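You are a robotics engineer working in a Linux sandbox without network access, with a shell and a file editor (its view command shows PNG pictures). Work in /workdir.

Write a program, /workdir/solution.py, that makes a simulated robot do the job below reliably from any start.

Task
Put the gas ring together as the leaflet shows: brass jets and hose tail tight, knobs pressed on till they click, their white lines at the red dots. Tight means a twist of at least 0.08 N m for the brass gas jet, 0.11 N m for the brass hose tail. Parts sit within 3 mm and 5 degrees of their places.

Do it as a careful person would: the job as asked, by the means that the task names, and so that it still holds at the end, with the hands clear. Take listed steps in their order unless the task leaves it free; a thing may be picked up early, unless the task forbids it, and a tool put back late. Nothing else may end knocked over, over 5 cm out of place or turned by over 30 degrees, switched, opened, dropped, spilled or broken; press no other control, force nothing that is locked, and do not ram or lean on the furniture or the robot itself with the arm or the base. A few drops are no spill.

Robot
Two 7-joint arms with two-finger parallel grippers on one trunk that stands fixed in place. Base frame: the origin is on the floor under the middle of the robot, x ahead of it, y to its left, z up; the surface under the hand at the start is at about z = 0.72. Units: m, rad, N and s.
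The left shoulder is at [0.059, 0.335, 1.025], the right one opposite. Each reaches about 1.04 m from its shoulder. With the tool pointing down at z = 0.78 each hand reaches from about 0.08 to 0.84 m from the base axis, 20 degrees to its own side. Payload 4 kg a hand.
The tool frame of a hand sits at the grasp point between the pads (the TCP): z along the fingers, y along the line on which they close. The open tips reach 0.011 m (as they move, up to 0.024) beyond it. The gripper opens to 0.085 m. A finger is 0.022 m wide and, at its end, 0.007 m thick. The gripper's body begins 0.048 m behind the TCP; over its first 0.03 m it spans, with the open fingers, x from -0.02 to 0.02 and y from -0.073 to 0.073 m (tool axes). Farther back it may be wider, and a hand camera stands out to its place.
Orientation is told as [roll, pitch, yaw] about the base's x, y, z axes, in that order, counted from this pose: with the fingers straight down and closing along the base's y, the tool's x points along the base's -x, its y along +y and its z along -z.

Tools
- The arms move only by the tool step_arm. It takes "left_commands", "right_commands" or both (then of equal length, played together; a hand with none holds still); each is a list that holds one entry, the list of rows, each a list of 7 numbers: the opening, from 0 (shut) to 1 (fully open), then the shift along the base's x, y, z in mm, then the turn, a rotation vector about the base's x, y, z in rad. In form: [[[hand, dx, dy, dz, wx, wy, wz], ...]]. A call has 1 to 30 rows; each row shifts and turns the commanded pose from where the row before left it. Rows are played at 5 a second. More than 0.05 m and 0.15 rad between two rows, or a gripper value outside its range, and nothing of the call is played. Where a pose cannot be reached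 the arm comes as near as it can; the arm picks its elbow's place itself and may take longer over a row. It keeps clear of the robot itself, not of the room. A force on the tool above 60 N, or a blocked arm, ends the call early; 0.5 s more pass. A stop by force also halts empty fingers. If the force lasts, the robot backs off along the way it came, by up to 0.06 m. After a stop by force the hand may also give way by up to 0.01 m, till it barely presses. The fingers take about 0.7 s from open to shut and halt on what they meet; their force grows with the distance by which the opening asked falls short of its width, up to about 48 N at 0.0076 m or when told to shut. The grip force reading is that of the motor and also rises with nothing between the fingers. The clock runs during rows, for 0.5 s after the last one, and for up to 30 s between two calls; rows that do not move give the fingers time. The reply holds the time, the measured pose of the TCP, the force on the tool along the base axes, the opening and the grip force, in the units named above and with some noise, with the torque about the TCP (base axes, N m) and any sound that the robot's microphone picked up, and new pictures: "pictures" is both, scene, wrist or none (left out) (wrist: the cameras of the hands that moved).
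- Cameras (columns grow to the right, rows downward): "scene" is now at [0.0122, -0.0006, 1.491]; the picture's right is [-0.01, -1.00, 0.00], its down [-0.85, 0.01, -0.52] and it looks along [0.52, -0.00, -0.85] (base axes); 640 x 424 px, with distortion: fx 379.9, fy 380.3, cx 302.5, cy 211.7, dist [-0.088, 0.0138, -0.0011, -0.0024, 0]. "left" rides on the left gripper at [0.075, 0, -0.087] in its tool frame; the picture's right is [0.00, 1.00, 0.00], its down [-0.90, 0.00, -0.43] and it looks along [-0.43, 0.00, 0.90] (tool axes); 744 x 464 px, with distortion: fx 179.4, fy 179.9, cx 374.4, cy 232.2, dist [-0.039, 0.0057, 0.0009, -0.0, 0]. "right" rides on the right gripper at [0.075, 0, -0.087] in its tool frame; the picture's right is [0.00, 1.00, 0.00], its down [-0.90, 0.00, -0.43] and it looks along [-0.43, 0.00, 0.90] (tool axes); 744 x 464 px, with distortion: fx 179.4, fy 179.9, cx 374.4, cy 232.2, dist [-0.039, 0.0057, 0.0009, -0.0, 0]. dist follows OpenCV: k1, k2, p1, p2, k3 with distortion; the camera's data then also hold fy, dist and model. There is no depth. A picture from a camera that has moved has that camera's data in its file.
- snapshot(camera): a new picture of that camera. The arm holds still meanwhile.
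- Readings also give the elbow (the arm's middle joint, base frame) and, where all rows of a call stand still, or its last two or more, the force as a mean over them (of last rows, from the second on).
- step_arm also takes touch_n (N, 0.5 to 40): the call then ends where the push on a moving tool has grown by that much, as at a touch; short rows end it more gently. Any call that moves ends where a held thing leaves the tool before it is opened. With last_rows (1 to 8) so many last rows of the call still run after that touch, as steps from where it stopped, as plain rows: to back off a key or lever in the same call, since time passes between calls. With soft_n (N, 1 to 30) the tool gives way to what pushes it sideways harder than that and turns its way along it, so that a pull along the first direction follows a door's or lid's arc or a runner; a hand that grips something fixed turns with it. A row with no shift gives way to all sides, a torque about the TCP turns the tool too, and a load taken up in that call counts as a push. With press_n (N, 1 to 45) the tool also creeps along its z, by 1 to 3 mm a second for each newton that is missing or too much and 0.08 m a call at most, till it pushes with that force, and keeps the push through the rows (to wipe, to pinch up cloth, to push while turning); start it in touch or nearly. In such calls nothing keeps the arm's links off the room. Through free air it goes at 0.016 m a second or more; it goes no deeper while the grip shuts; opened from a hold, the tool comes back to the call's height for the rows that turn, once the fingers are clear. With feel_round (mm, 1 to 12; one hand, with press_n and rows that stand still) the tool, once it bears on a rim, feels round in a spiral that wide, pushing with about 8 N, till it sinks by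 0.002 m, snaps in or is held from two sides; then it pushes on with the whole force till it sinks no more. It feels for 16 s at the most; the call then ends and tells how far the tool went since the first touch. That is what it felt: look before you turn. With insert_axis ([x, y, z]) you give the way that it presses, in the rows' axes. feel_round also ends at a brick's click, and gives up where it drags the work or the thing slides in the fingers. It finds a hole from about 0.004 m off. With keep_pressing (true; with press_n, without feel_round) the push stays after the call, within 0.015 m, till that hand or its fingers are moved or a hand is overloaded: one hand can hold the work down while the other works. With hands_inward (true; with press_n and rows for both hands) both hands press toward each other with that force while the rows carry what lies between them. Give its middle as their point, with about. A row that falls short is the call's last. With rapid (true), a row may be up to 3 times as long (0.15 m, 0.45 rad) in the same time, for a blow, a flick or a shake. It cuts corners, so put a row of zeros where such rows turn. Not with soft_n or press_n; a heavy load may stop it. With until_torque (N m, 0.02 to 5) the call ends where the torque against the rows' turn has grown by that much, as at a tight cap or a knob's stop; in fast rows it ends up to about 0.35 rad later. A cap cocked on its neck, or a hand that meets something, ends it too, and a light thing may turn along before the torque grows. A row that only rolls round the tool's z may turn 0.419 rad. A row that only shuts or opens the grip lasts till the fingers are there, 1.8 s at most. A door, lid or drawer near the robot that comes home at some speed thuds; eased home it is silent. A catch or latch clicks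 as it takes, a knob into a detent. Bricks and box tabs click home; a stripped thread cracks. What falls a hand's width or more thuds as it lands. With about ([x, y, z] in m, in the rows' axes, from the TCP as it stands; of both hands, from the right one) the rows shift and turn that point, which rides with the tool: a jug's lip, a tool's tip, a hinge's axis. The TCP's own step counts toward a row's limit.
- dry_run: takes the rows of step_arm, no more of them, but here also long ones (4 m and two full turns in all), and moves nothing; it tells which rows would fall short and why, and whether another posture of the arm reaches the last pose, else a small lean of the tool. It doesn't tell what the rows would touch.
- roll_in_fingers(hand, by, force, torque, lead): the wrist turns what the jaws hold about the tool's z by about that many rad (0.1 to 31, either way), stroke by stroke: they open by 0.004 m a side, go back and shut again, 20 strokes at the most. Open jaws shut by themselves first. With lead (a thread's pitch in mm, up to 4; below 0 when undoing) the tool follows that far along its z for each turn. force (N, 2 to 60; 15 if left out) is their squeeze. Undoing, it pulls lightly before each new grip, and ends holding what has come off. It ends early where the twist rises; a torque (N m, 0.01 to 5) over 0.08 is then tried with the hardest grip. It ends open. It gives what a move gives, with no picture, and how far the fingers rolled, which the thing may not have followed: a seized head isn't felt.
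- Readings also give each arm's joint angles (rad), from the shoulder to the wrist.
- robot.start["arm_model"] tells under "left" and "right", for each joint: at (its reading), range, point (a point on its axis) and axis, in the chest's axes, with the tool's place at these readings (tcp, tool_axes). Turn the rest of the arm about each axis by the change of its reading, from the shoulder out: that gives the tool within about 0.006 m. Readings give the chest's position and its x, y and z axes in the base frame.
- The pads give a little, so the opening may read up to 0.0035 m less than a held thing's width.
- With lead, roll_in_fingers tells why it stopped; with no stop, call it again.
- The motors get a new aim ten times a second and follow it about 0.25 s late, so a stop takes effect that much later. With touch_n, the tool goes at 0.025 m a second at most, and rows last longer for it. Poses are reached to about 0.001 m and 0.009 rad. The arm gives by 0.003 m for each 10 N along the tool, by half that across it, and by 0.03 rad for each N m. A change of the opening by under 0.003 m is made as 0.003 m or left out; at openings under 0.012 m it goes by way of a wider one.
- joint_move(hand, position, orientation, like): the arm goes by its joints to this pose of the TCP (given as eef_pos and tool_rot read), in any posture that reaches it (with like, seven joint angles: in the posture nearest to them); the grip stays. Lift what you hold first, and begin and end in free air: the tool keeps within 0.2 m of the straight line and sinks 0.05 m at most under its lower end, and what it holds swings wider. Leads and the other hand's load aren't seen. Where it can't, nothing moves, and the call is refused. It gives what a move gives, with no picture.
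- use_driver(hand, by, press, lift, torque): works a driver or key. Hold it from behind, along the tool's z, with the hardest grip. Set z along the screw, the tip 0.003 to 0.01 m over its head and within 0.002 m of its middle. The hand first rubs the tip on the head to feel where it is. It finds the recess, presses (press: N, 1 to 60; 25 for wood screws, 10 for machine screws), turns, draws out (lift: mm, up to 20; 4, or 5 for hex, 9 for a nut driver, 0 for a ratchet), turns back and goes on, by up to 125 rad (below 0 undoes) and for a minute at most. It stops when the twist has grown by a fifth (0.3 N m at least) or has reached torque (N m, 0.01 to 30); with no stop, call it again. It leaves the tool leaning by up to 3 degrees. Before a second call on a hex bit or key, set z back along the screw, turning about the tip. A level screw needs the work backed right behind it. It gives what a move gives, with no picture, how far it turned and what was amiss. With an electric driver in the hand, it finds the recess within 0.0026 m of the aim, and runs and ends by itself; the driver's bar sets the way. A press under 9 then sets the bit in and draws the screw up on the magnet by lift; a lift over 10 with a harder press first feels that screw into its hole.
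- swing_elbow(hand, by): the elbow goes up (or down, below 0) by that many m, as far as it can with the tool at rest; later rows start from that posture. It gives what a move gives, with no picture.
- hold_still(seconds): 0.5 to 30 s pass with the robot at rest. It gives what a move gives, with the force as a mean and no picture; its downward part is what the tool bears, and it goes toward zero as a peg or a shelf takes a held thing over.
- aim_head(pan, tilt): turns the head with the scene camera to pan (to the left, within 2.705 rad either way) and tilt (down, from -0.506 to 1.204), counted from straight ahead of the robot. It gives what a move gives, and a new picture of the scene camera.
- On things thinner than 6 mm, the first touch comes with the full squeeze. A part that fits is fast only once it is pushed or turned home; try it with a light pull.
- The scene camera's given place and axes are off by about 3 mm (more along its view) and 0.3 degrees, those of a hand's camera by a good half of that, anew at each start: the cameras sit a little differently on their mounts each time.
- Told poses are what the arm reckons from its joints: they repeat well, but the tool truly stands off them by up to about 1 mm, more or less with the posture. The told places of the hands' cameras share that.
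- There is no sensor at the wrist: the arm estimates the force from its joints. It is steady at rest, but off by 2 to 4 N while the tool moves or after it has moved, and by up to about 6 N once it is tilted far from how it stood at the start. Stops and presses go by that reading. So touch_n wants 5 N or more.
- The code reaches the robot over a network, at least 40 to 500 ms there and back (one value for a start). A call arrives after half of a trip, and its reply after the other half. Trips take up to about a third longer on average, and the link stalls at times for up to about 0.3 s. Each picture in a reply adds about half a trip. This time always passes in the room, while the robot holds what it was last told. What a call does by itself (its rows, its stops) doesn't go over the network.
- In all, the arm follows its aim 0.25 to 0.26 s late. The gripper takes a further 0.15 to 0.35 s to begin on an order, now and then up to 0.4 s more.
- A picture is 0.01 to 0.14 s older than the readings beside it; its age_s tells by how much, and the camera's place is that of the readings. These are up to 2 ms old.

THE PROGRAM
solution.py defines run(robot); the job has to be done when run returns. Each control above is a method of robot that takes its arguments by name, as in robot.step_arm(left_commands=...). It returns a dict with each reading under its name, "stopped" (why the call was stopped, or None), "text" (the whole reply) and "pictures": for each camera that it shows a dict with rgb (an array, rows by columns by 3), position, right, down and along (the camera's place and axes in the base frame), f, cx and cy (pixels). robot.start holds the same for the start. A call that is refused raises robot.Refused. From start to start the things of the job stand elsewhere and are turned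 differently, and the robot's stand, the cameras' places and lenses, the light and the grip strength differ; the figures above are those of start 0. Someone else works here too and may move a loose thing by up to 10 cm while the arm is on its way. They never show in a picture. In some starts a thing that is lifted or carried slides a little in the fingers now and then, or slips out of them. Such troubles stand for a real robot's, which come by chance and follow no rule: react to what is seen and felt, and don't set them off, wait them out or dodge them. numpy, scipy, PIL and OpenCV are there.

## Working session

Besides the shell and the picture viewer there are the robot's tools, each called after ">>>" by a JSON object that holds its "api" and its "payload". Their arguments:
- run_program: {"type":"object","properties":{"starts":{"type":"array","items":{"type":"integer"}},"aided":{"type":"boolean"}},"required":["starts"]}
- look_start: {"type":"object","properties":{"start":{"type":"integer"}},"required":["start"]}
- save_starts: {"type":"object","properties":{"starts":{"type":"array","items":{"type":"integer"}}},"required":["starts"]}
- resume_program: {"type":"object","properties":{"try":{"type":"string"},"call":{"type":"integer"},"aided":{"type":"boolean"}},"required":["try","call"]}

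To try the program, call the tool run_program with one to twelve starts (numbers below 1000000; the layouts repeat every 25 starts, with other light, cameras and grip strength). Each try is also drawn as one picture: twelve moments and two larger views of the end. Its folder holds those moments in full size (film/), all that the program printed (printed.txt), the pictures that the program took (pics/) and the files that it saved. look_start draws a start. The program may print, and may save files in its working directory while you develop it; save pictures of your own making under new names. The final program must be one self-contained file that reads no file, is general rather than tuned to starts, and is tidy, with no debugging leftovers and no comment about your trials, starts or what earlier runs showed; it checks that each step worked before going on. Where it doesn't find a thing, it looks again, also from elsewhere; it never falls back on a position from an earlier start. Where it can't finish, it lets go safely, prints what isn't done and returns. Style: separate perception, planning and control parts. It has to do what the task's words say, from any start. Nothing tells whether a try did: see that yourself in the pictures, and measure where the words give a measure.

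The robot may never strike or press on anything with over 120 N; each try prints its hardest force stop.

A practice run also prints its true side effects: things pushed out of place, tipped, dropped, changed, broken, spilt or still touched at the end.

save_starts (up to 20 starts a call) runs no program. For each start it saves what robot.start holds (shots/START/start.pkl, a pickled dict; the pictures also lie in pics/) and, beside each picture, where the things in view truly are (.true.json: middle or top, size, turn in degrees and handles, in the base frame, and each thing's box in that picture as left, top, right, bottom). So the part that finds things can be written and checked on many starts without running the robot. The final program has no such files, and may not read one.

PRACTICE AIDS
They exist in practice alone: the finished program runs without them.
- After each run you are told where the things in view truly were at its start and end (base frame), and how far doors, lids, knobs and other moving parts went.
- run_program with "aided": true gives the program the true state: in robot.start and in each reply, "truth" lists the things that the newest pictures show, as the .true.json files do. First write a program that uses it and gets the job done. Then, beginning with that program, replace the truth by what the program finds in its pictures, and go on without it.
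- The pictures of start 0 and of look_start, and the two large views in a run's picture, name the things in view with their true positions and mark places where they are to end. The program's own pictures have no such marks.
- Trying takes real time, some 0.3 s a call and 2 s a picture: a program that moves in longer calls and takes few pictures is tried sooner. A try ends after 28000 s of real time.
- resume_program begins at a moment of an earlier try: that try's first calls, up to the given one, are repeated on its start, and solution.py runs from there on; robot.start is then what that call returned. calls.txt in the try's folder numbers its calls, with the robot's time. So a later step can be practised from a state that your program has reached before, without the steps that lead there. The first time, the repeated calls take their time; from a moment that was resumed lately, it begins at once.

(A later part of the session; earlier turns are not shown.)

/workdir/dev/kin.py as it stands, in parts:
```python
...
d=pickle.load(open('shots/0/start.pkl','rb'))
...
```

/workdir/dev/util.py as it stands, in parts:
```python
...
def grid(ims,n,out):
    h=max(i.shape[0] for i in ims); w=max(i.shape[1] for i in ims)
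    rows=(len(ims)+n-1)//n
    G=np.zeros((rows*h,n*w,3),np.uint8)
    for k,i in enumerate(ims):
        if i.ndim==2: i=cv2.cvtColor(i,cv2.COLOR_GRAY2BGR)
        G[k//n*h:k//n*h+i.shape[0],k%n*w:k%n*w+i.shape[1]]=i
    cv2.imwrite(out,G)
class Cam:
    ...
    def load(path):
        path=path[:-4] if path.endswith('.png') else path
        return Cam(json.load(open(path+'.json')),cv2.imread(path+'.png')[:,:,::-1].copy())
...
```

```bash
cd /workdir && cat dev/util.py && cat dev/tab.py && cat solution.py | tail -80
```

```text
import cv2, numpy as np, json, pickle, glob, os
def crop(path,box,s,out):
    im=cv2.imread(path); x0,y0,x1,y1=box
    c=cv2.resize(im[y0:y1,x0:x1],None,fx=s,fy=s,interpolation=cv2.INTER_CUBIC); cv2.imwrite(out,c)
def grid(ims,n,out):
    h=max(i.shape[0] for i in ims); w=max(i.shape[1] for i in ims)
    rows=(len(ims)+n-1)//n
    G=np.zeros((rows*h,n*w,3),np.uint8)
    for k,i in enumerate(ims):
        if i.ndim==2: i=cv2.cvtColor(i,cv2.COLOR_GRAY2BGR)
        G[k//n*h:k//n*h+i.shape[0],k%n*w:k%n*w+i.shape[1]]=i
    cv2.imwrite(out,G)
class Cam:
    def __init__(s,d,rgb=None):
        s.p=np.array(d['position'],float); s.R=np.array([d['right'],d['down'],d['along']],float)
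        u,_,vt=np.linalg.svd(s.R); s.R=u@vt
        s.K=np.array([[d['f'],0,d['cx']],[0,d.get('fy',d['f']),d['cy']],[0,0,1.]]); s.D=np.array(d.get('dist',[0]*5),float); s.rgb=rgb
    @staticmethod
    def load(path):
        path=path[:-4] if path.endswith('.png') else path
        return Cam(json.load(open(path+'.json')),cv2.imread(path+'.png')[:,:,::-1].copy())
    def proj(s,P):
        P=np.asarray(P,float); q=(P-s.p)@s.R.T; z=np.maximum(q[...,2],1e-6); x=q[...,0]/z; y=q[...,1]/z
        r2=x*x+y*y; k1,k2,p1,p2,k3=s.D; f=1+k1*r2+k2*r2*r2+k3*r2**3
        return np.stack([s.K[0,0]*(x*f+2*p1*x*y+p2*(r2+2*x*x))+s.K[0,2], s.K[1,1]*(y*f+p1*(r2+2*y*y)+2*p2*x*y)+s.K[1,2]],-1)
    def ray(s,uv):
        uv=np.asarray(uv,float); n=cv2.undistortPointsIter(uv.reshape(-1,1,2),s.K,s.D,None,None,(3,40,1e-9)).reshape(-1,2)
        d=np.c_[n,np.ones(len(n))]@s.R; return (d/np.linalg.norm(d,axis=1,keepdims=True)).reshape(uv.shape[:-1]+(3,))
    def hit(s,uv,z):
        d=s.ray(uv); return s.p+d*((z-s.p[2])/d[...,2])[...,None]
def view(c,P,half,px=600,gam=0.75,axis_up=(0,0,1)):
    """virtual pinhole view centred on P; returns image and projector"""
    P=np.array(P,float); d=P-c.p; D=np.linalg.norm(d); d/=D
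    r=np.cross(d,axis_up)
    if np.linalg.norm(r)<0.05: r=np.cross(d,[1,0,0])
    r/=np.linalg.norm(r); dn=np.cross(d,r)
    t=(np.arange(px)-(px-1)/2)*2*half/px
    G=P+t[None,:,None]*r+t[:,None,None]*dn
    uv=c.proj(G).astype(np.float32)
    im=cv2.remap(c.rgb,uv[...,0],uv[...,1],cv2.INTER_CUBIC)[:,:,::-1]
    im=(255*(im/255.)**gam).astype(np.uint8).copy()
    def pr(Q):
        q=np.asarray(Q,float)-c.p; k=D/(q@d)
        return np.stack([q@r*k,q@dn*k],-1)*px/(2*half)+(px-1)/2
    return im,pr
def circ(C,r,ax=(0,0,1),n=72):
    ax=np.array(ax,float); u=np.cross(ax,[1,0,0] if abs(ax[0])<0.8 else [0,1,0]); u/=np.linalg.norm(u); v=np.cross(ax,u)
    a=np.linspace(0,2*np.pi,n); return np.array(C)+r*(np.cos(a)[:,None]*u+np.sin(a)[:,None]*v)
def draw(im,pts,col=(0,255,0),dots=True):
    if dots:
        for p in pts.reshape(-1,2):
            if np.all(np.abs(p)<5000): cv2.circle(im,(int(p[0]*16),int(p[1]*16)),14,col,-1,cv2.LINE_AA,4)
    else: cv2.polylines(im,[np.round(pts*16).astype(np.int32)],False,col,1,cv2.LINE_AA,4)
def tri(cams,uvs):
    A=np.zeros((3,3)); b=np.zeros(3); M=[]
    for c,uv in zip(cams,uvs):
        d=c.ray(np.array(uv,float)); m=np.eye(3)-np.outer(d,d); A+=m; b+=m@c.p; M.append(m)
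    X=np.linalg.solve(A,b); return X,[np.linalg.norm(m@(X-c.p))*1000 for m,c in zip(M,cams)]
import json,collections,pickle
T=collections.defaultdict(list)
for s in range(28):
    seen={}
    for c in ('scene','left','right'):
        for t in json.load(open(f'shots/{s}/pics/000_{c}.true.json'))['things']:
            seen[(t['name'],tuple(t['centre']))]=t
    for t in seen.values(): T[t['name']].append((s,t))
    d=pickle.load(open(f'shots/{s}/start.pkl','rb'))
    print(s,len(seen),d['left_eef_pos'],d['right_eef_pos'],d['chest position'],d['head pan, tilt'],[ (round(p['f']),p['rgb'].shape[:2]) for p in d['pictures'].values()])
for n,l in T.items():
    print(n, set(tuple(t['size']) for s,t in l))
    print('  '.join(f"{s}:({t['centre'][0]*1000:.0f},{t['centre'][1]*1000:.0f},{t['centre'][2]*1000:.0f})y{t['yaw']:.0f}"+(f"T{t['tilt']}" if t['tilt'] else '') for s,t in l))
        if np.abs(e).max()>1.5 or np.abs(er).max()>0.015 or d['stopped']: s.show(f'go err {e.round(1)} {er.round(3)}')
        if np.abs(e).max()>15 and not kw and step>0.005: raise RuntimeError('lost')
        return d
    def up(s,dz,**kw): return s.go(s.cp+[0,0,dz],**kw)
    def snap(s,name=None,near=None):
        d=s.r.snapshot(camera=s.h)
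        if name:
            l=[t for t in d['truth'] if name in t['name']]; near=s.p if near is None else near
            if l:
                t=min(l,key=lambda t:np.linalg.norm(np.array(t['centre'])-near)); print('   ',t['name'],t['centre'],'yaw',t['yaw'],'tilt',t['tilt'],t['foot_top_z']); return t
            print('    not seen',name)
    def show(s,tag,d=None):
        d=d or s.d; h=s.h
        extra=[l[:130] for l in d['text'].split('\n') if not any(l.startswith(k) for k in ('clock','left_','right_','chest','head','left joints allow','right joints allow','stops so'))]
        print(tag,'t',d.get('clock'),'p',d[h+'_eef_pos'],'r',d[h+'_tool_rot'],'F',d[h+'_contact_force'],'T',d[h+'_torque'],'o',d[h+'_opening'],d[h+'_finger_force'],'J4/7',d[h+'_joint angles'][3],d[h+'_joint angles'][6],extra or '')
    def grip(s,w):
        s.open=float(np.clip(w/0.085,0,1)); d=s.rows([[s.open,0,0,0,0,0,0]])
        if d[s.h+'_finger_force']>3: print('   grip',d[s.h+'_opening'],d[s.h+'_finger_force'])
        return d
    def call(s,name,**kw):
        d=getattr(s.r,name)(**kw); s.take(d); s.show(name)
        if name!='hold_still': s.rebase()
        return d
    def pick(s,name,c,ztip,w,R=R0,sq=0.02,zs=0.86):
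        s.go([c[0],c[1],zs],R,o=min(1,(w+0.016)/.085)); t=s.snap(name,c); c=t['centre']
        s.go([c[0],c[1],zs],R); s.go([c[0],c[1],ztip+tip(w)],R,step=0.02); s.grip(max(0,w-sq)); s.snap(name); s.go([c[0],c[1],zs],R); return s.snap(name)
    def snd(s): return [l for l in s.d['text'].split('\n') if not any(l.startswith(k) for k in ('clock','left_','right_','chest','head','left joints allow','right joints allow','stops so'))] or ''
def views(A,c,top):
    x,y=c
    sg=1 if A.h=='left' else -1
    z=top+0.035
    A.go([A.cp[0],A.cp[1],0.86]); A.go([x-0.01,y,0.86],pose(sg*5),o=1)
    for dx,dy in ((-0.01,0),(0.05,0)):
        A.go([x+dx,y+dy,z]); A.call('hold_still',seconds=0.5) if 0 else None; A.snap()
    A.go([x+0.02,y-sg*0.1,0.84]); A.snap()
    A.go([x,y,0.86],pose(sg*90))
    A.go([x,y,z]); A.snap(); A.go([x,y,0.86])
def lower(A,name,p,z1,dz=1.0,F=6):
    A.go([p[0],p[1],0.88]); A.go([p[0],p[1],z1],step=0.01); A.snap(name)
    f0=A.d[A.h+'_contact_force'][2]
    for i in range(30):
        A.rows([[A.open,0,0,-2*dz,0,0,0]])
        if A.d[A.h+'_contact_force'][2]-f0>F: break
    A.show('lowered'); A.snap(name)
def run(robot):
    L=Arm(robot,'left'); Rr=Arm(robot,'right')
    B=np.array([0.717,0.140,0])
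    L.go([0.6,0.2,0.86],pose(5),o=1)
    c=np.array([0.568,0.418,0]); u=np.array([-1.,0,0])
    R=Ry(-rad(38))@pose(90); z=R[:,2]
    L.go(c+u*0.08+[0,0,0.82],R,o=0.2); t=L.snap('drip',c); c=np.array(t['centre']); c[2]=0
    P=c+u*0.0445+[0,0,0.7405]-z*tip(0.01)
    L.go(P-z*0.03); L.snap(); L.go(P,step=0.01); L.show('at'); L.grip(0); L.show('shut'); L.snap('drip',c); L.up(0.1,step=0.02); t=L.snap('drip',c)
    off=L.p-np.array(t['centre']); print(off)
    Q=Rz(rad(-25)); L.go(B+Q@off+[0,0,0.84],Q@R); L.snap('drip',B)
    L.go(B+Q@off+[0,0,0.7775+0.008],step=0.01); L.snap('drip',B); f0=L.d['left_contact_force'][2]
    for i in range(10):
        L.rows([[0,0,0,-1.5,0,0,0]]); print(L.p,L.d['left_contact_force'])
        if L.d['left_contact_force'][2]-f0>4: break
    L.snap('drip',B); L.grip(0.016); L.show('open'); L.snap('drip',B); L.go(L.cp-L.cR[:,2]*0.04); L.snap('drip',B)
    L.up(0.05)
    L.go([0.6,0.3,0.88],pose(5))
    L.pick('throat',[0.775,0.281,0.75],0.745,0.046,pose(10,-12))
    L.go([0.7,0.2,0.88]); lower(L,'throat',B-[0.002,0,0],0.835)
    L.rows([[0,0,0,0,0,0,0]]*5,press_n=8,feel_round=4,insert_axis=[0,0,-1]); L.show('feel'); L.snap('throat')
    L.grip(0.062); L.up(0.05); L.snap('throat')
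    L.pick('small flame',[0.675,0.283,0.74],0.733,0.047,pose(5))
    lower(L,'small flame',B,0.85); L.grip(0.062); L.up(0.05); L.snap('small flame')
    L.pick('large burner cap',[0.576,0.289,0.74],0.734,0.058,pose(5),zs=0.88)
    lower(L,'large burner cap',B,0.86); L.grip(0.074); L.up(0.05); L.snap('large burner cap')
    # support at yaw 64: arms at 109,199,289,19
    a=rad(199); c=np.array([0.748,0.427,0]); g=c+0.052*np.array([np.cos(a),np.sin(a),0])
    L.go(g+[0,0,0.88],pose(19),o=0.3); L.snap('support'); L.go(g+[0,0,0.778+tip(0.005)],step=0.01); L.grip(0); L.snap('support'); L.up(0.12,step=0.02); L.snap('support')
    a=rad(225); g=B+0.052*np.array([np.cos(a),np.sin(a),0]); L.go([g[0],g[1],L.cp[2]],pose(45)); L.snap('support')
    L.go(g+[0,0,0.778+tip(0.005)+0.04+0.016],step=0.01); L.snap('support'); f0=L.d['left_contact_force'][2]
    for i in range(15):
        L.rows([[0,0,0,-2,0,0,0]])
        if L.d['left_contact_force'][2]-f0>6: break
    L.show('low'); L.snap('support'); L.grip(0.025); L.up(0.06); L.snap('support')
    views(L,(0.66,0.14),0.835)
```

View /workdir/start0/pics/000_scene.png

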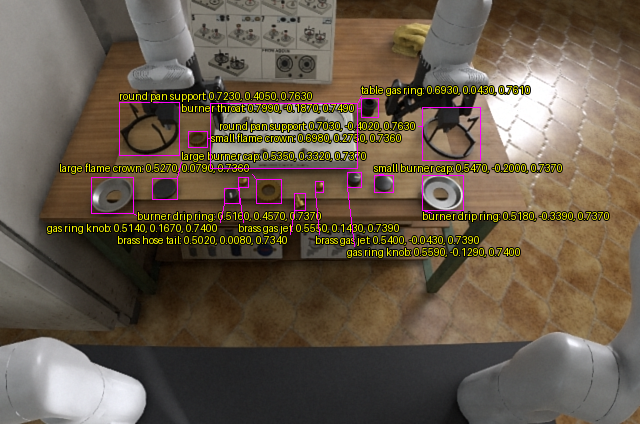

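```bash
cd /workdir && python dev/tab.py | cut -c1-2000; cat shots/0/pics/000_scene.true.json | head -60; cat dev/kin.py; python -c "
import pickle;d=pickle.load(open('shots/0/start.pkl','rb'));print(d.keys());print(d['arm_model']);print(d['text'])"
```

```text
0 16 [0.506, 0.1972, 0.9902] [0.4975, -0.219, 0.9917] [0.0, 0.0001, 1.025] [-0.009, 1.023] [(380, (424, 640)), (179, (464, 744)), (179, (464, 744))]
1 16 [0.4693, 0.2739, 1.0554] [0.5058, -0.1981, 1.0259] [0.0001, 0.0002, 1.0247] [0.103, 0.801] [(370, (424, 640)), (179, (464, 744)), (179, (464, 744))]
2 16 [0.5101, 0.1888, 1.0456] [0.5008, -0.212, 1.0582] [0.0001, -0.0, 1.0249] [0.084, 0.867] [(368, (424, 640)), (179, (464, 744)), (179, (464, 744))]
3 16 [0.4134, 0.2024, 1.0916] [0.5079, -0.1938, 0.9923] [-0.0001, -0.0, 1.0249] [0.042, 0.89] [(300, (424, 640)), (179, (464, 744)), (179, (464, 744))]
4 16 [0.5128, 0.1806, 1.0047] [0.4554, -0.2968, 1.0895] [-0.0, -0.0, 1.0248] [-0.223, 0.935] [(387, (424, 640)), (179, (464, 744)), (179, (464, 744))]
5 16 [0.4079, 0.2126, 1.0953] [0.5152, -0.173, 1.0254] [-0.0, 0.0001, 1.0249] [0.073, 0.869] [(346, (424, 640)), (179, (464, 744)), (179, (464, 744))]
6 16 [0.5134, 0.2762, 1.0437] [0.4371, -0.1426, 1.0653] [0.0001, 0.0002, 1.0248] [-0.012, 0.88] [(334, (424, 640)), (179, (464, 744)), (179, (464, 744))]
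7 16 [0.5224, 0.347, 0.9936] [0.5206, -0.1569, 1.0215] [-0.0001, 0.0001, 1.0248] [0.087, 0.866] [(344, (424, 640)), (179, (464, 744)), (179, (464, 744))]
8 16 [0.4997, 0.212, 1.0246] [0.4386, -0.139, 1.0775] [0.0001, 0.0, 1.0247] [-0.016, 0.883] [(371, (424, 640)), (179, (464, 744)), (179, (464, 744))]
9 16 [0.4865, 0.2432, 1.0067] [0.4947, -0.2252, 1.0497] [0.0, 0.0001, 1.0248] [0.068, 0.878] [(312, (424, 640)), (179, (464, 744)), (179, (464, 744))]
10 16 [0.5171, 0.311, 1.0026] [0.5123, -0.181, 0.9966] [-0.0, 0.0001, 1.0248] [0.021, 0.827] [(367, (424, 640)), (179, (464, 744)), (179, (464, 744))]
11 16 [0.4937, 0.2262, 1.0415] [0.5085, -0.191, 1.0351] [0.0, 0.0, 1.0249] [0.134, 0.899] [(339, (424, 640)), (179, (464, 744)), (179, (464, 744))]
12 15 [0.5009, 0.4208, 1.0876] [0.4518, -0.0851, 1.0892] [0.0001, 0.0001, 1.0248] [0.216, 0.887] [(302, (424, 640)), (179, (464, 744)), (179, (464, 744))]
13 16 [0.4669, 0.2776, 1.0562] [0.5188, -0.1613, 1.0058] [-0.0001, 0.0, 1.0248] [0.086, 0.876] [(347, (424, 640)), (179, (464, 744)), (179, (464, 744))]
14 16 [0.5016, 0.2082, 0.9997] [0.4985, -0.2172, 1.0225] [0.0, 0.0001, 1.0247] [0.038, 0.878] [(307, (424, 640)), (179, (464, 744)), (179, (464, 744))]
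15 16 [0.5128, 0.1791, 1.0049] [0.4339, -0.1533, 1.074] [0.0001, -0.0001, 1.025] [-0.01, 0.892] [(355, (424, 640)), (179, (464, 744)), (179, (464, 744))]
16 16 [0.4271, 0.1703, 1.0726] [0.4405, -0.1325, 1.0657] [-0.0, -0.0, 1.0248] [0.045, 0.867] [(386, (424, 640)), (179, (464, 744)), (179, (464, 744))]
17 16 [0.4199, 0.1876, 1.0834] [0.4936, -0.2283, 1.0196] [-0.0001, -0.0, 1.0248] [-0.017, 0.883] [(341, (424, 640)), (179, (464, 744)), (179, (464, 744))]
18 16 [0.4715, 0.2698, 1.0862] [0.5236, -0.1431, 1.0222] [0.0, 0.0001, 1.0247] [0.124, 0.885] [(320, (424, 640)), (179, (464, 744)), (179, (464, 744))]
19 16 [0.4719, 0.2694, 1.0153] [0.5125, -0.1796, 1.0415] [-0.0001, -0.0001, 1.0248] [0.01, 0.881] [(351, (424, 640)), (179, (464, 744)), (179, (464, 744))]
20 16 [0.4198, 0.1875, 1.07] [0.5104, -0.1856, 1.0385] [-0.0001, 0.0, 1.0248] [0.075, 0.88] [(342, (424, 640)), (179, (464, 744)), (179, (464, 744))]
21 16 [0.5162, 0.2773, 1.0174] [0.4398, -0.1328, 1.0876] [0.0002, 0.0, 1.0248] [0.099, 0.871] [(302, (424, 640)), (179, (464, 744)), (179, (464, 744))]
22 16 [0.4669, 0.2768, 1.0254] [0.4254, -0.1734, 1.0958] [0.0002, 0.0001, 1.0248] [0.061, 0.887] [(317, (424, 640)), (179, (464, 744)), (179, (464, 744))]
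23 16 [0.493, 0.2287, 1.0605] [0.5007, -0.2129, 1.0261] [0.0002, 0.0001, 1.0247] [-0.003, 0.881] [(301, (424, 640)), (179, (464, 744)), (179, (464, 744))]
24 16 [0.4268, 0.172, 1.0609] [0.5019, -0.2078, 1.012] [0.0001, -0.0001, 1.0246] [-0.012, 0.864] [(368, (424, 640)), (179, (464, 744)), (179, (464, 744))]
25 16 [0.4843, 0.2465, 1.0346] [0.4405, -0.1331, 1.0592] [0.0001, -0.0002, 1.0248] [0.07, 0.89] [(376, (424, 640)), (179, (464, 744)), (179, (464, 744))]
26 16 [0.4833, 0.2477, 1.0062] [0.441, -0.1295, 1.0571] [-0.0001, -0.0001, 1.0248] [0.157, 0.864] [(305, (424, 640)), (179, (464, 744)), (179, (464, 744))]
27 16 [0.5022, 0.2074, 0.9976] [0.5173, -0.1667, 1.0234] [-0.0002, -0.0001, 1.0247] [0.084, 0.853] [(351, (424, 640)), (179, (464, 744)), (179, (464, 744))]
burner drip ring {(0.1, 0.1, 0.015)}
0:(516,457,737)y-20  0:(518,-339,737)y71  1:(561,465,737)y2  1:(551,-347,737)y-87  2:(568,418,737)y-90  2:(552,-370,737)y-93  3:(611,422,737)y3  3:(538,-369,737)y-81  4:(532,345,737)y-168  4:(516,-456,737)y-153  5:(524,460,737)y-105  5:(523,-349,737)y-119  6:(549,465,737)y109  6:(533,-403,736)y-106T13  7:(558,520,737)y161  7:(549,-331,737)y47  8:(543,463,737)y-17  8:(515,-404,735)y-17T11  9:(568,418,737)y-90  9:(528,-407,736)y109T12  10:(558,462,737)y46  10:(542,-313,737)y175  11:(543,397,737)y-167  11:(527,-321,737)y-103  12:(539,495,737)y177  12:(534,-252,737)y-17  13:(518,461,737)y-111  13:(568,-328,737)y128  14:(547,385,737)y61  14:(537,-374,737)y92  15:(560,449,737)y111  15:(517,-405,735)y165T11  16:(546,450,737)y-141  16:(537,-352,737)y-68  17:(575,432,737)y121  17:(524,-390,736)y74T13  18:(538,534,737)y93  18:(521,-242,737)y-17  19:(535,435,737)y47  19:(521,-369,737)y145  20:(599,424,737)y122  20:(523,-380,737)y-82  21:(532,420,737)y-121  21:(563,-388,737)y24  22:(522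,453,737)y-161  22:(550,-374,737)y-128  23:(563,381,737)y-120  23:(544,-479,737)y72  24:(551,367,737)y-105  24:(568,-432,737)y-90  25:(516,457,737)y-20  25:(518,-339,737)y71  26:(561,465,737)y2  26:(551,-347,737)y-87  27:(568,418,737)y-90  27:(552,-370,737)y-93
burner throat {(0.046, 0.046, 0.038)}
0:(856,276,739)y90  0:(799,-187,749)y-136  1:(847,315,739)y-109  1:(845,-188,739)y-7  2:(791,281,749)y66  2:(790,-193,749)y0  3:(839,177,739)y103  3:(824,-198,739)y-118  4:(822,176,739)y1  4:(835,-298,739)y-22  5:(838,282,739)y-179  5:(832,-190,739)y-138  6:(786,275,749)y-60  6:(760,-192,749)y-90  7:(760,328,749)y-90  7:(848,-91,739)y167  8:(784,300,749)y-106  8:(821,-195,739)y79  9:(830,331,739)y82  9:(760,-192,749)y-90  10:(850,276,739)y-142  10:(823,-138,739)y173  11:(760,278,749)y-90  11:(819,-192,739)y56  12:(843,410,739)y12  12:(760,-92,749)y-90  13:(818,316,744)y165T20  13:(760,-142,749)y-90  14:(794,233,749)y13  14:(760,-242,749)y-90  15:(833,103,739)y-178  15:(770,-210,749)y-179  16:(831,245,739)y2  16:(785,-206,749)y-7  17:(837,200,739)y96  17:(841,-180,740)y-133T80  18:(773,447,749)y145  18:(835,-100,739)y-36  19:(854,225,739)y115  19:(834,-194,739)y-125  20:(796,313,749)y-28  20:(760,-192,749)y-90  21:(836,258,741)y49T80  21:(839,-131,739)y59  22:(852,224,739)y169  22:(817,-193,744)y175T21  23:(842,226,739)y-47  23:(859,-251,739)y11  24:(845,156,739)y-148  24:(760,-292,749)y-90  25:(856,276,739)y90  25:(799,-187,749)y-136  26:(847,315,739)y-109  26:(845,-188,739)y-7  27:(791,281,749)y66  27:(790,-193,749)y0
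large flame crown {(0.06, 0.06, 0.012)}
0:(527,79,736)y5  1:(675,-197,736)y-90  2:(675,-197,736)y-90  3:(675,-197,736)y-90  4:(675,-297,736)y-90  5:(675,-197,736)y-90  6:(675,-197,736)y-90  7:(691,-204,736)y-103  8:(560,-294,736)y91  9:(675,-197,736)y-90  10:(675,-147,736)y-90  11:(675,-197,736)y-90  12:(675,-97,736)y-90  13:(675,-147,736)y-90  14:(675,-247,736)y-90  15:(695,-192,736)y-92  16:(675,-197,736)y-90  17:(675,-197,736)y-90  18:(675,-97,736)y-90  19:(688,-192,736)y-166  20:(675,-197,736)y-90  21:(675,-197,736)y-90  22:(675,-197,736)y-90  23:(585,-310,736)y174  24:(675,-297,736)y-90  25:(527,79,736)y5  26:(675,-197,736)y-90  27:(675,-197,736)y-90
large burner cap {(0.058, 0.058, 0.015)}
0:(535,332,737)y-36  1:(555,305,737)y-33  2:(576,289,737)y-3  3:(502,280,734)y-120T27  4:(565,219,737)y-179  5:(521,290,737)y94  6:(501,343,734)y92T26  7:(539,353,737)y-88  8:(540,274,737)y157  9:(537,271,737)y134  10:(535,320,737)y33  11:(538,296,737)y-89  12:(543,393,737)y89  13:(524,330,737)y84  14:(575,255,737)y-90  15:(602,282,737)y-50  16:(534,298,737)y97  17:(559,297,737)y-33  18:(562,381,737)y70  19:(501,296,734)y71T26  20:(575,305,737)y-90  21:(532,275,737)y7  22:(548,277,737)y-177  23:(551,199,737)y-131  24:(551,236,737)y26  25:(535,332,737)y-36  26:(555,305,737)y-33  27:(576,289,737)y-3
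round pan support {(0.144, 0.144, 0.066)}
0:(723,405,763)y-90  0:(703,-402,763)y-21T8  1:(760,465,761)y-46T6  1:(723,-319,763)y-90  2:(748,427,763)y64  2:(723,-319,763)y-90  3:(806,449,760)y55T5  3:(725,-338,763)y170  4:(751,335,763)y-8  4:(709,-502,763)y55T8  5:(765,419,763)y125  5:(723,-319,763)y-90  6:(777,472,760)y98T6  6:(705,-391,763)y179  7:(764,468,763)y-61  7:(725,-328,763)y3  8:(782,444,761)y65T6  8:(714,-361,763)y-94  9:(716,463,763)y11  9:(710,-369,763)y140  10:(794,464,763)y-5  10:(723,-269,763)y-90  11:(723,405,763)y-90  11:(723,-319,763)y-90  12:(730,569,763)y162  12:(723,-219,763)y-90  13:(736,456,763)y-6  13:(723,-269,763)y-90  14:(777,397,761)y-149T6  14:(723,-369,763)y-90  15:(788,483,759)y114T5  15:(709,-409,762)y0T7  16:(784,382,763)y-154  16:(723,-319,763)y-90  17:(758,464,761)y111T6  17:(719,-346,763)y95  18:(745,583,761)y-1T6  18:(723,-219,763)y-90  19:(721,460,763)y-106  19:(723,-319,763)y-90  20:(777,442,761)y4T7  20:(723,-319,763)y-90  21:(779,436,761)y23T7  21:(723,-319,763)y-90  22:(773,481,760)y-136T5  22:(723,-319,763)y-90  23:(742,374,761)y-155T7  23:(722,-336,763)y80  24:(752,321,763)y135  24:(723,-419,763)y-90  25:(723,405,763)y-90  25:(703,-402,763)y-21T8  26:(760,465,761)y-46T6  26:(723,-319,763)y-90  27:(748,427,763)y64  27:(723,-319,763)y-90
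small flame crown {(0.047, 0.047, 0.012)}
0:(698,275,736)y5  1:(675,283,736)y-90  2:(675,283,736)y-90  3:(698,266,736)y-4  4:(675,183,736)y-90  5:(604,305,736)y101  6:(676,298,736)y134  7:(675,333,736)y-90  8:(669,295,736)y135  9:(656,305,736)y-51  10:(667,526,736)y-176  11:(675,283,736)y-90  12:(685,433,736)y-135  13:(649,332,736)y166  14:(675,233,736)y-90  15:(692,287,736)y11  16:(623,272,736)y-152  17:(675,283,736)y-90  18:(675,383,736)y-90  19:(706,283,736)y-26  20:(520,233,736)y-107  21:(675,283,736)y-90  22:(675,283,736)y-90  23:(667,196,736)y81  24:(675,183,736)y-90  25:(698,275,736)y5  26:(675,283,736)y-90  27:(675,283,736)y-90
small burner cap {(0.045, 0.045, 0.015)}
0:(547,-200,737)y-64  1:(574,-232,737)y-157  2:(581,-228,737)y-36  3:(560,-262,737)y5  4:(500,-324,733)y-131T26  5:(501,-225,734)y161T29  6:(521,-278,737)y-18  7:(516,-180,737)y-98  8:(503,-207,735)y-134T35  9:(524,-229,737)y-88  10:(549,-142,737)y-104  11:(590,-201,737)y15  12:(501,-82,734)y-158T29  13:(538,-161,737)y-30  14:(537,-199,737)y-90  15:(533,-222,737)y-145  16:(502,-181,734)y-68T30  17:(503,-282,734)y-155T32  18:(512,-100,737)y-93  19:(515,-234,737)y115  20:(515,-180,737)y-151  21:(575,-219,737)y-90  22:(589,-201,737)y-171  23:(501,-318,734)y160T29  24:(522,-285,737)y87  25:(547,-200,737)y-64  26:(574,-232,737)y-157  27:(581,-228,737)y-36
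brass gas jet {(0.019, 0.019, 0.018)}
0:(555,143,739)y-1  0:(540,-43,739)y0  1:(518,134,739)y165  1:(553,1,739)y-117  2:(516,89,739)y104  2:(539,-112,739)y-84  3:(564,100,739)y46  3:(543,-17,739)y-90  4:(543,3,739)y-90  4:(524,-147,739)y59  5:(535,80,739)y-146  5:(566,2,739)y94  6:(543,103,739)y-90  6:(489,-12,729)y-94T90  7:(543,153,739)y-90  7:(533,18,739)y105  8:(533,88,739)y-59  8:(555,-33,739)y-88  9:(543,103,739)y-90  9:(552,23,739)y-144  10:(535,136,739)y32  10:(521,53,739)y-31  11:(557,83,739)y8  11:(518,-79,739)y65  12:(543,203,739)y-90  12:(525,127,739)y56  13:(561,154,739)y-97  13:(545,4,739)y112  14:(518,49,739)y67  14:(488,-47,729)y-89T90  15:(543,103,739)y-90  15:(519,-76,739)y83  16:(518,71,739)y-139  16:(543,-17,739)y-90  17:(489,105,729)y104T90  17:(543,-17,739)y-90  18:(552,196,739)y-105  18:(543,83,739)y-90  19:(543,103,739)y-90  19:(481,-61,729)y34T180  20:(519,62,739)y-121  20:(521,-44,739)y-76  21:(543,103,739)y-90  21:(543,-17,739)y-90  22:(543,138,739)y97  22:(560,-48,739)y39  23:(539,36,739)y3  23:(518,-134,739)y-107  24:(534,-12,739)y69  24:(529,-163,739)y-125  25:(555,143,739)y-1  25:(540,-43,739)y0  26:(518,134,739)y165  26:(553,1,739)y-117  27:(516,89,739)y104  27:(539,-112,739)y-84
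gas ring knob {(0.033, 0.033, 0.02)}
0:(514,167,740)y12  0:(559,-129,740)y81  1:(532,209,740)y33  1:(543,-132,740)y-119  2:(520,190,740)y-25  2:(530,-159,740)y-109  3:(540,183,740)y-115  3:(527,-76,740)y-47  4:(500,30,736)y94T27  4:(547,-238,740)y105  5:(511,155,740)y-78  5:(517,-32,740)y-143  6:(549,163,740)y56  6:(560,-144,740)y99  7:(534,199,740)y-107  7:(534,-66,740)y33  8:(555,171,740)y62  8:(526,-107,740)y-109  9:(540,183,740)y-115  9:(553,-160,740)y-45  10:(540,233,740)y-115  10:(539,-21,740)y124  11:(540,183,740)y-115  11:(524,-186,740)y-98  12:(556,274,740)y16  12:(540,3,740)y-65  13:(500,248,736)y-18T27  13:(543,-91,740)y-76  14:(532,163,740)y81  14:(499,-97,736)y-165T25  15:(561,201,740)y-180  15:(503,-153,737)y131T36  16:(542,211,740)y-75  16:(501,-74,736)y164T28  17:(525,197,740)y-162  17:(503,-110,737)y159T32  18:(500,239,736)y-93T26  18:(512,-31,740)y-109  19:(515,155,740)y-95  19:(549,-161,740)y-35  20:(547,170,740)y-4  20:(521,-113,740)y168  21:(540,183,740)y-115  21:(531,-61,740)y168  22:(526,213,740)y-4  22:(555,-126,740)y93  23:(540,83,740)y-115  23:(514,-215,740)y179  24:(501,107,737)y-159T29  24:(531,-217,740)y-152  25:(514,167,740)y12  25:(559,-129,740)y81  26:(532,209,740)y33  26:(543,-132,740)y-119  27:(520,190,740)y-25  27:(530,-159,740)y-109
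brass hose tail {(0.022, 0.022, 0.036)}
0:(502,8,734)y138T78  1:(560,76,739)y-1T106  2:(543,43,748)y-90  3:(478,110,729)y-69T106  4:(561,-46,739)y-84T105  5:(543,43,748)y-90  6:(540,67,739)y169T105  7:(506,74,734)y-157T129  8:(555,28,739)y-146T106  9:(556,62,739)y-175T106  10:(543,93,748)y-90  11:(549,-29,739)y49T106  12:(545,164,739)y-75T106  13:(556,91,739)y171T106  14:(550,3,739)y95T106  15:(487,22,729)y176T106  16:(501,7,733)y161T79  17:(541,27,739)y-28T106  18:(543,143,748)y-90  19:(537,-22,739)y-142T105  20:(514,22,738)y-169T111  21:(548,20,739)y-92T106  22:(506,55,734)y138T78  23:(518,-18,739)y-57T106  24:(563,-75,739)y-178T106  25:(502,8,734)y138T78  26:(560,76,739)y-1T106  27:(543,43,748)y-90
table gas ring {(0.36, 0.204, 0.063)}
0:(693,43,761)y-90  1:(693,43,761)y-90  2:(693,43,761)y-90  3:(693,43,761)y-90  4:(693,-57,761)y-90  5:(693,43,761)y-90  6:(693,43,761)y-90  7:(693,93,761)y-90  8:(693,43,761)y-90  9:(693,43,761)y-90  10:(693,93,761)y-90  11:(693,43,761)y-90  13:(693,93,761)y-90  14:(693,-7,761)y-90  15:(693,43,761)y-90  16:(693,43,761)y-90  17:(693,43,761)y-90  18:(693,143,761)y-90  19:(693,43,761)y-90  20:(693,43,761)y-90  21:(693,43,761)y-90  22:(693,43,761)y-90  23:(693,-57,761)y-90  24:(693,-57,761)y-90  25:(693,43,761)y-90  26:(693,43,761)y-90  27:(693,43,761)y-90
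{"time_s": 0.0, "things": [{"name": "burner drip ring", "centre": [0.516, 0.457, 0.737], "size": [0.1, 0.1, 0.015], "yaw": -20.0, "tilt": 0, "foot_top_z": [0.73, 0.745], "box": [91, 177, 133, 213]}, {"name": "burner throat", "centre": [0.856, 0.276, 0.739], "size": [0.046, 0.046, 0.038], "yaw": 90.0, "tilt": 0, "foot_top_z": [0.72, 0.758]}, {"name": "large flame crown", "centre": [0.527, 0.079, 0.736], "size": [0.06, 0.06, 0.012], "yaw": 5.0, "tilt": 0, "foot_top_z": [0.73, 0.742], "box": [256, 179, 281, 203]}, {"name": "large burner cap", "centre": [0.535, 0.332, 0.737], "size": [0.058, 0.058, 0.015], "yaw": -36.0, "tilt": 0, "foot_top_z": [0.73, 0.745], "box": [152, 178, 177, 199]}, {"name": "round pan support", "centre": [0.723, 0.405, 0.763], "size": [0.144, 0.144, 0.066], "yaw": -90.0, "tilt": 0, "foot_top_z": [0.73, 0.796], "box": [119, 102, 179, 155]}, {"name": "burner drip ring", "centre": [0.518, -0.339, 0.737], "size": [0.1, 0.1, 0.015], "yaw": 71.0, "tilt": 0, "foot_top_z": [0.73, 0.745], "box": [422, 175, 463, 210]}, {"name": "burner throat", "centre": [0.799, -0.187, 0.749], "size": [0.046, 0.046, 0.038], "yaw": -136.0, "tilt": 0, "foot_top_z": [0.73, 0.768], "box": [361, 98, 378, 117]}, {"name": "small flame crown", "centre": [0.698, 0.275, 0.736], "size": [0.047, 0.047, 0.012], "yaw": 5.0, "tilt": 0, "foot_top_z": [0.73, 0.742], "box": [188, 131, 207, 147]}, {"name": "small burner cap", "centre": [0.547, -0.2, 0.737], "size": [0.045, 0.045, 0.015], "yaw": -64.0, "tilt": 0, "foot_top_z": [0.73, 0.745], "box": [374, 175, 393, 192]}, {"name": "round pan support", "centre": [0.703, -0.402, 0.763], "size": [0.144, 0.144, 0.066], "yaw": -21.0, "tilt": 8, "foot_top_z": [0.717, 0.808], "box": [422, 107, 480, 160]}, {"name": "brass gas jet", "centre": [0.555, 0.143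, 0.739], "size": [0.019, 0.019, 0.018], "yaw": -1.0, "tilt": 0, "foot_top_z": [0.73, 0.748], "box": [238, 177, 248, 187]}, {"name": "gas ring knob", "centre": [0.514, 0.167, 0.74], "size": [0.033, 0.033, 0.02], "yaw": 12.0, "tilt": 0, "foot_top_z": [0.73, 0.75], "box": [224, 188, 239, 203]}, {"name": "brass gas jet", "centre": [0.54, -0.043, 0.739], "size": [0.019, 0.019, 0.018], "yaw": 0.0, "tilt": 0, "foot_top_z": [0.73, 0.748], "box": [315, 181, 323, 192]}, {"name": "gas ring knob", "centre": [0.559, -0.129, 0.74], "size": [0.033, 0.033, 0.02], "yaw": 81.0, "tilt": 0, "foot_top_z": [0.73, 0.75], "box": [347, 172, 361, 187]}, {"name": "brass hose tail", "centre": [0.502, 0.008, 0.734], "size": [0.022, 0.022, 0.036], "yaw": 138.0, "tilt": 78, "foot_top_z": [0.716, 0.752], "box": [294, 193, 305, 210]}, {"name": "table gas ring", "centre": [0.693, 0.043, 0.761], "size": [0.36, 0.204, 0.063], "yaw": -90.0, "tilt": 0, "foot_top_z": [0.73, 0.793], "box": [210, 103, 357, 168]}]}import pickle,numpy as np
d=pickle.load(open('shots/0/start.pkl','rb'))
for h in ('left','right'):
    m=d['arm_model'][h]; P=np.array(m['point']); print(h,np.linalg.norm(P[3]-P[1]),np.linalg.norm(P[5]-P[3]),np.linalg.norm(np.array(m['tcp'])-P[5]))
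dict_keys(['stopped', 'text', 'clock', 'left_eef_pos', 'left_tool_rot', 'left_contact_force', 'left_torque', 'left_opening', 'left_finger_force', 'left_joint angles', 'left_elbow', 'right_eef_pos', 'right_tool_rot', 'right_contact_force', 'right_torque', 'right_opening', 'right_finger_force', 'right_joint angles', 'right_elbow', 'chest position', 'chest axes', 'head pan, tilt', 'pictures', 'arm_model'])
{'left': {'at': [-0.26215, 0.57997, -0.91298, 1.48615, 0.46653, 1.30516, 2.44643], 'range': [[-3.05433, 3.05433], [-2.19911, 2.19911], [-3.05433, 3.05433], [0.03491, 2.53073], [-3.05433, 3.05433], [-2.04204, 2.04204], [-3.05433, 3.05433]], 'point': [[0.06, 0.33, -0.1284], [0.0586, 0.3352, 0.0], [0.1683, 0.3712, 0.176], [0.2766, 0.3962, 0.3547], [0.428, 0.2627, 0.3026], [0.5064, 0.1972, 0.2748], [0.5063, 0.1971, 0.1073]], 'axis': [[0.0, 0.0, -1.0], [-0.2592, 0.9658, 0.0], [0.5293, 0.142, 0.8365], [0.4808, 0.7621, -0.4336], [0.7413, -0.6174, -0.2632], [0.6401, 0.7683, 0.0003], [-0.0003, 0.0007, -1.0]], 'slides': [False, False, False, False, False, False, False], 'tcp': [0.5062, 0.1972, -0.0347], 'tool_axes': [[-1.0, -0.0006, 0.0003], [-0.0006, 1.0, 0.0007], [-0.0003, 0.0007, -1.0]]}, 'right': {'at': [-0.35779, 0.5681, -0.9807, 1.53257, 0.48154, 1.29852, 2.45969], 'range': [[-3.05433, 3.05433], [-2.19911, 2.19911], [-3.05433, 3.05433], [0.03491, 2.53073], [-3.05433, 3.05433], [-2.04204, 2.04204], [-3.05433, 3.05433]], 'point': [[0.06, -0.33, -0.1284], [0.0581, -0.335, 0.0], [0.1619, -0.3806, 0.1773], [0.265, -0.4154, 0.3575], [0.4182, -0.2841, 0.3047], [0.4974, -0.2198, 0.2764], [0.4975, -0.2193, 0.109]], 'axis': [[0.0, 0.0, 1.0], [0.3502, 0.9367, 0.0], [-0.5039, 0.1884, -0.843], [-0.4611, 0.7665, 0.447], [-0.749, -0.6063, 0.267], [-0.629, 0.7774, 0.0008], [-0.0011, -0.0019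, 1.0]], 'slides': [False, False, False, False, False, False, False], 'tcp': [0.4976, -0.219, -0.0331], 'tool_axes': [[-1.0, 0.0016, -0.0011], [0.0016, 1.0, 0.0019], [0.0011, 0.0019, -1.0]]}}
clock: 0.0
left_eef_pos: [0.506, 0.1972, 0.9902]
left_tool_rot: [0.0, 0.0, 0.0]
left_contact_force: [0.0, 0.0, 0.0]
left_torque: [0.0, 0.0, 0.0]
left_opening: 0.0852
left_finger_force: 0.0
left_joint angles: [-0.262, 0.579, -0.913, 1.487, 0.466, 1.306, 2.447]
left_elbow: [0.2771, 0.396, 1.3799]
right_eef_pos: [0.4975, -0.219, 0.9917]
right_tool_rot: [0.002, -0.001, -0.002]
right_contact_force: [0.0, 0.0, 0.0]
right_torque: [0.0, 0.0, 0.0]
right_opening: 0.0852
right_finger_force: 0.1
right_joint angles: [-0.358, 0.567, -0.981, 1.532, 0.482, 1.299, 2.459]
right_elbow: [0.265, -0.4151, 1.3822]
chest position: [0.0, 0.0001, 1.025]
chest axes: [[1.0, 0.0, 0.0], [0.0, 1.0, 0.0], [0.0, 0.0, 1.0]]
head pan, tilt: [-0.009, 1.023]
```

View /workdir/runs/009_start2/film.png

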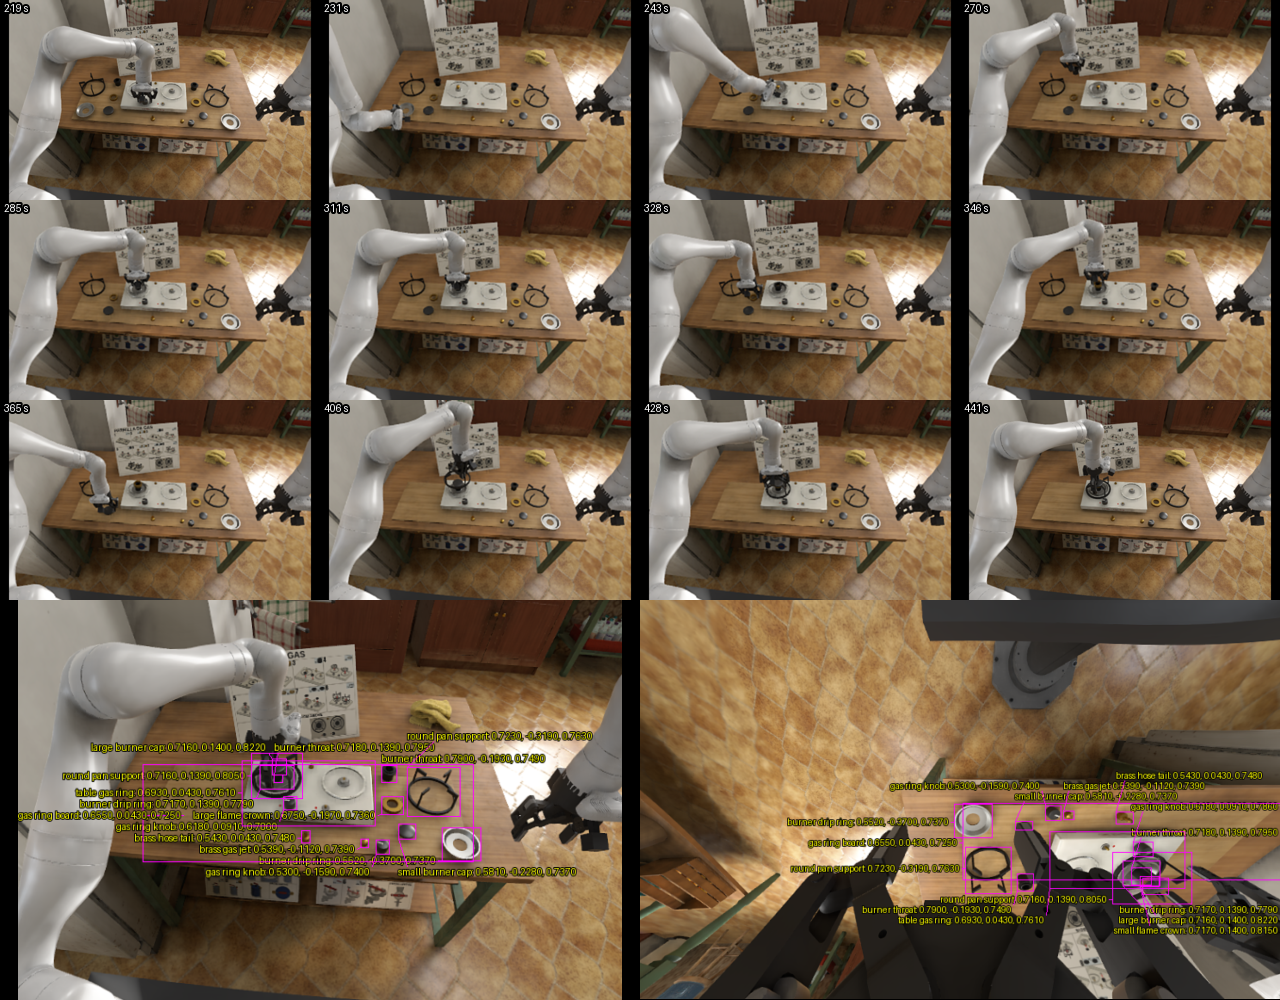

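```bash
cd /workdir && ls runs/008_start2/pics | head -100 | tr '\n' ' '; ls runs/004_start1/pics | tr '\n' ' '; ls runs/009_start2/pics | tr '\n' ' '; cat runs/008_start2/pics/010_left.json; python -c "
import sys; sys.path.insert(0,'dev')
from util import *
fs=sorted(glob.glob('runs/008_start2/pics/*_left.png'))
grid([cv2.imread(f) for f in [fs[1],fs[6],fs[12],fs[20]]],2,'dev/v/a.png')"
```

```text
161_left.json 161_left.png 163_left.json 163_left.png 165_left.json 165_left.png 168_left.json 168_left.png 174_left.json 174_left.png 176_left.json 176_left.png 178_left.json 178_left.png 182_left.json 182_left.png 187_left.json 187_left.png 189_left.json 189_left.png 191_left.json 191_left.png 195_left.json 195_left.png 200_left.json 200_left.png 202_left.json 202_left.png 204_left.json 204_left.png 208_left.json 208_left.png 213_left.json 213_left.png 215_left.json 215_left.png 217_left.json 217_left.png 221_left.json 221_left.png 226_left.json 226_left.png 228_left.json 228_left.png 230_left.json 230_left.png 234_left.json 234_left.png 239_left.json 239_left.png 241_left.json 241_left.png 243_left.json 243_left.png 246_left.json 246_left.png 250_left.json 250_left.png 254_left.json 254_left.png 256_left.json 256_left.png 259_left.json 259_left.png 264_left.json 264_left.png 267_left.json 267_left.png 271_left.json 271_left.png 274_left.json 274_left.png 277_left.json 277_left.png 281_left.json 281_left.png 000_left.json 000_left.png 000_right.json 000_right.png 000_scene.json 000_scene.png 005_left.json 005_left.png 007_left.json 007_left.png 009_left.json 009_left.png 011_left.json 011_left.png 014_left.json 014_left.png 016_left.json 016_left.png 018_left.json 018_left.png 021_left.json 021_left.png 025_left.json 025_left.png 027_left.json 027_left.png 029_left.json 029_left.png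 032_left.json 032_left.png 034_left.json 034_left.png 036_left.json 036_left.png 038_left.json 038_left.png 041_left.json 041_left.png 044_left.json 044_left.png 047_left.json 047_left.png 051_left.json 051_left.png 053_left.json 053_left.png 057_left.json 057_left.png 059_left.json 059_left.png 063_left.json 063_left.png 065_left.json 065_left.png 068_left.json 068_left.png 071_left.json 071_left.png 074_left.json 074_left.png 076_left.json 076_left.png 080_left.json 080_left.png 082_left.json 082_left.png 086_left.json 086_left.png 088_left.json 088_left.png 160_left.json 160_left.png 162_left.json 162_left.png 167_left.json 167_left.png 170_left.json 170_left.png 173_left.json 173_left.png 177_left.json 177_left.png 185_left.json 185_left.png 187_left.json 187_left.png 189_left.json 189_left.png 195_left.json 195_left.png 200_left.json 200_left.png 204_left.json 204_left.png 209_left.json 209_left.png 225_left.json 225_left.png 228_left.json 228_left.png 232_left.json 232_left.png 235_left.json 235_left.png 242_left.json 242_left.png 244_left.json 244_left.png 249_left.json 249_left.png 262_left.json 262_left.png 266_left.json 266_left.png 269_left.json 269_left.png 275_left.json 275_left.png 277_left.json 277_left.png 281_left.json 281_left.png 296_left.json 296_left.png 299_left.json 299_left.png 302_left.json 302_left.png 305_left.json 305_left.png 307_left.json 307_left.png 311_left.json 311_left.png 314_left.json 314_left.png 324_left.json 324_left.png 327_left.json 327_left.png 332_left.json 332_left.png 335_left.json 335_left.png 337_left.json 337_left.png 341_left.json 341_left.png cat: runs/008_start2/pics/010_left.json: No such file or directory
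```

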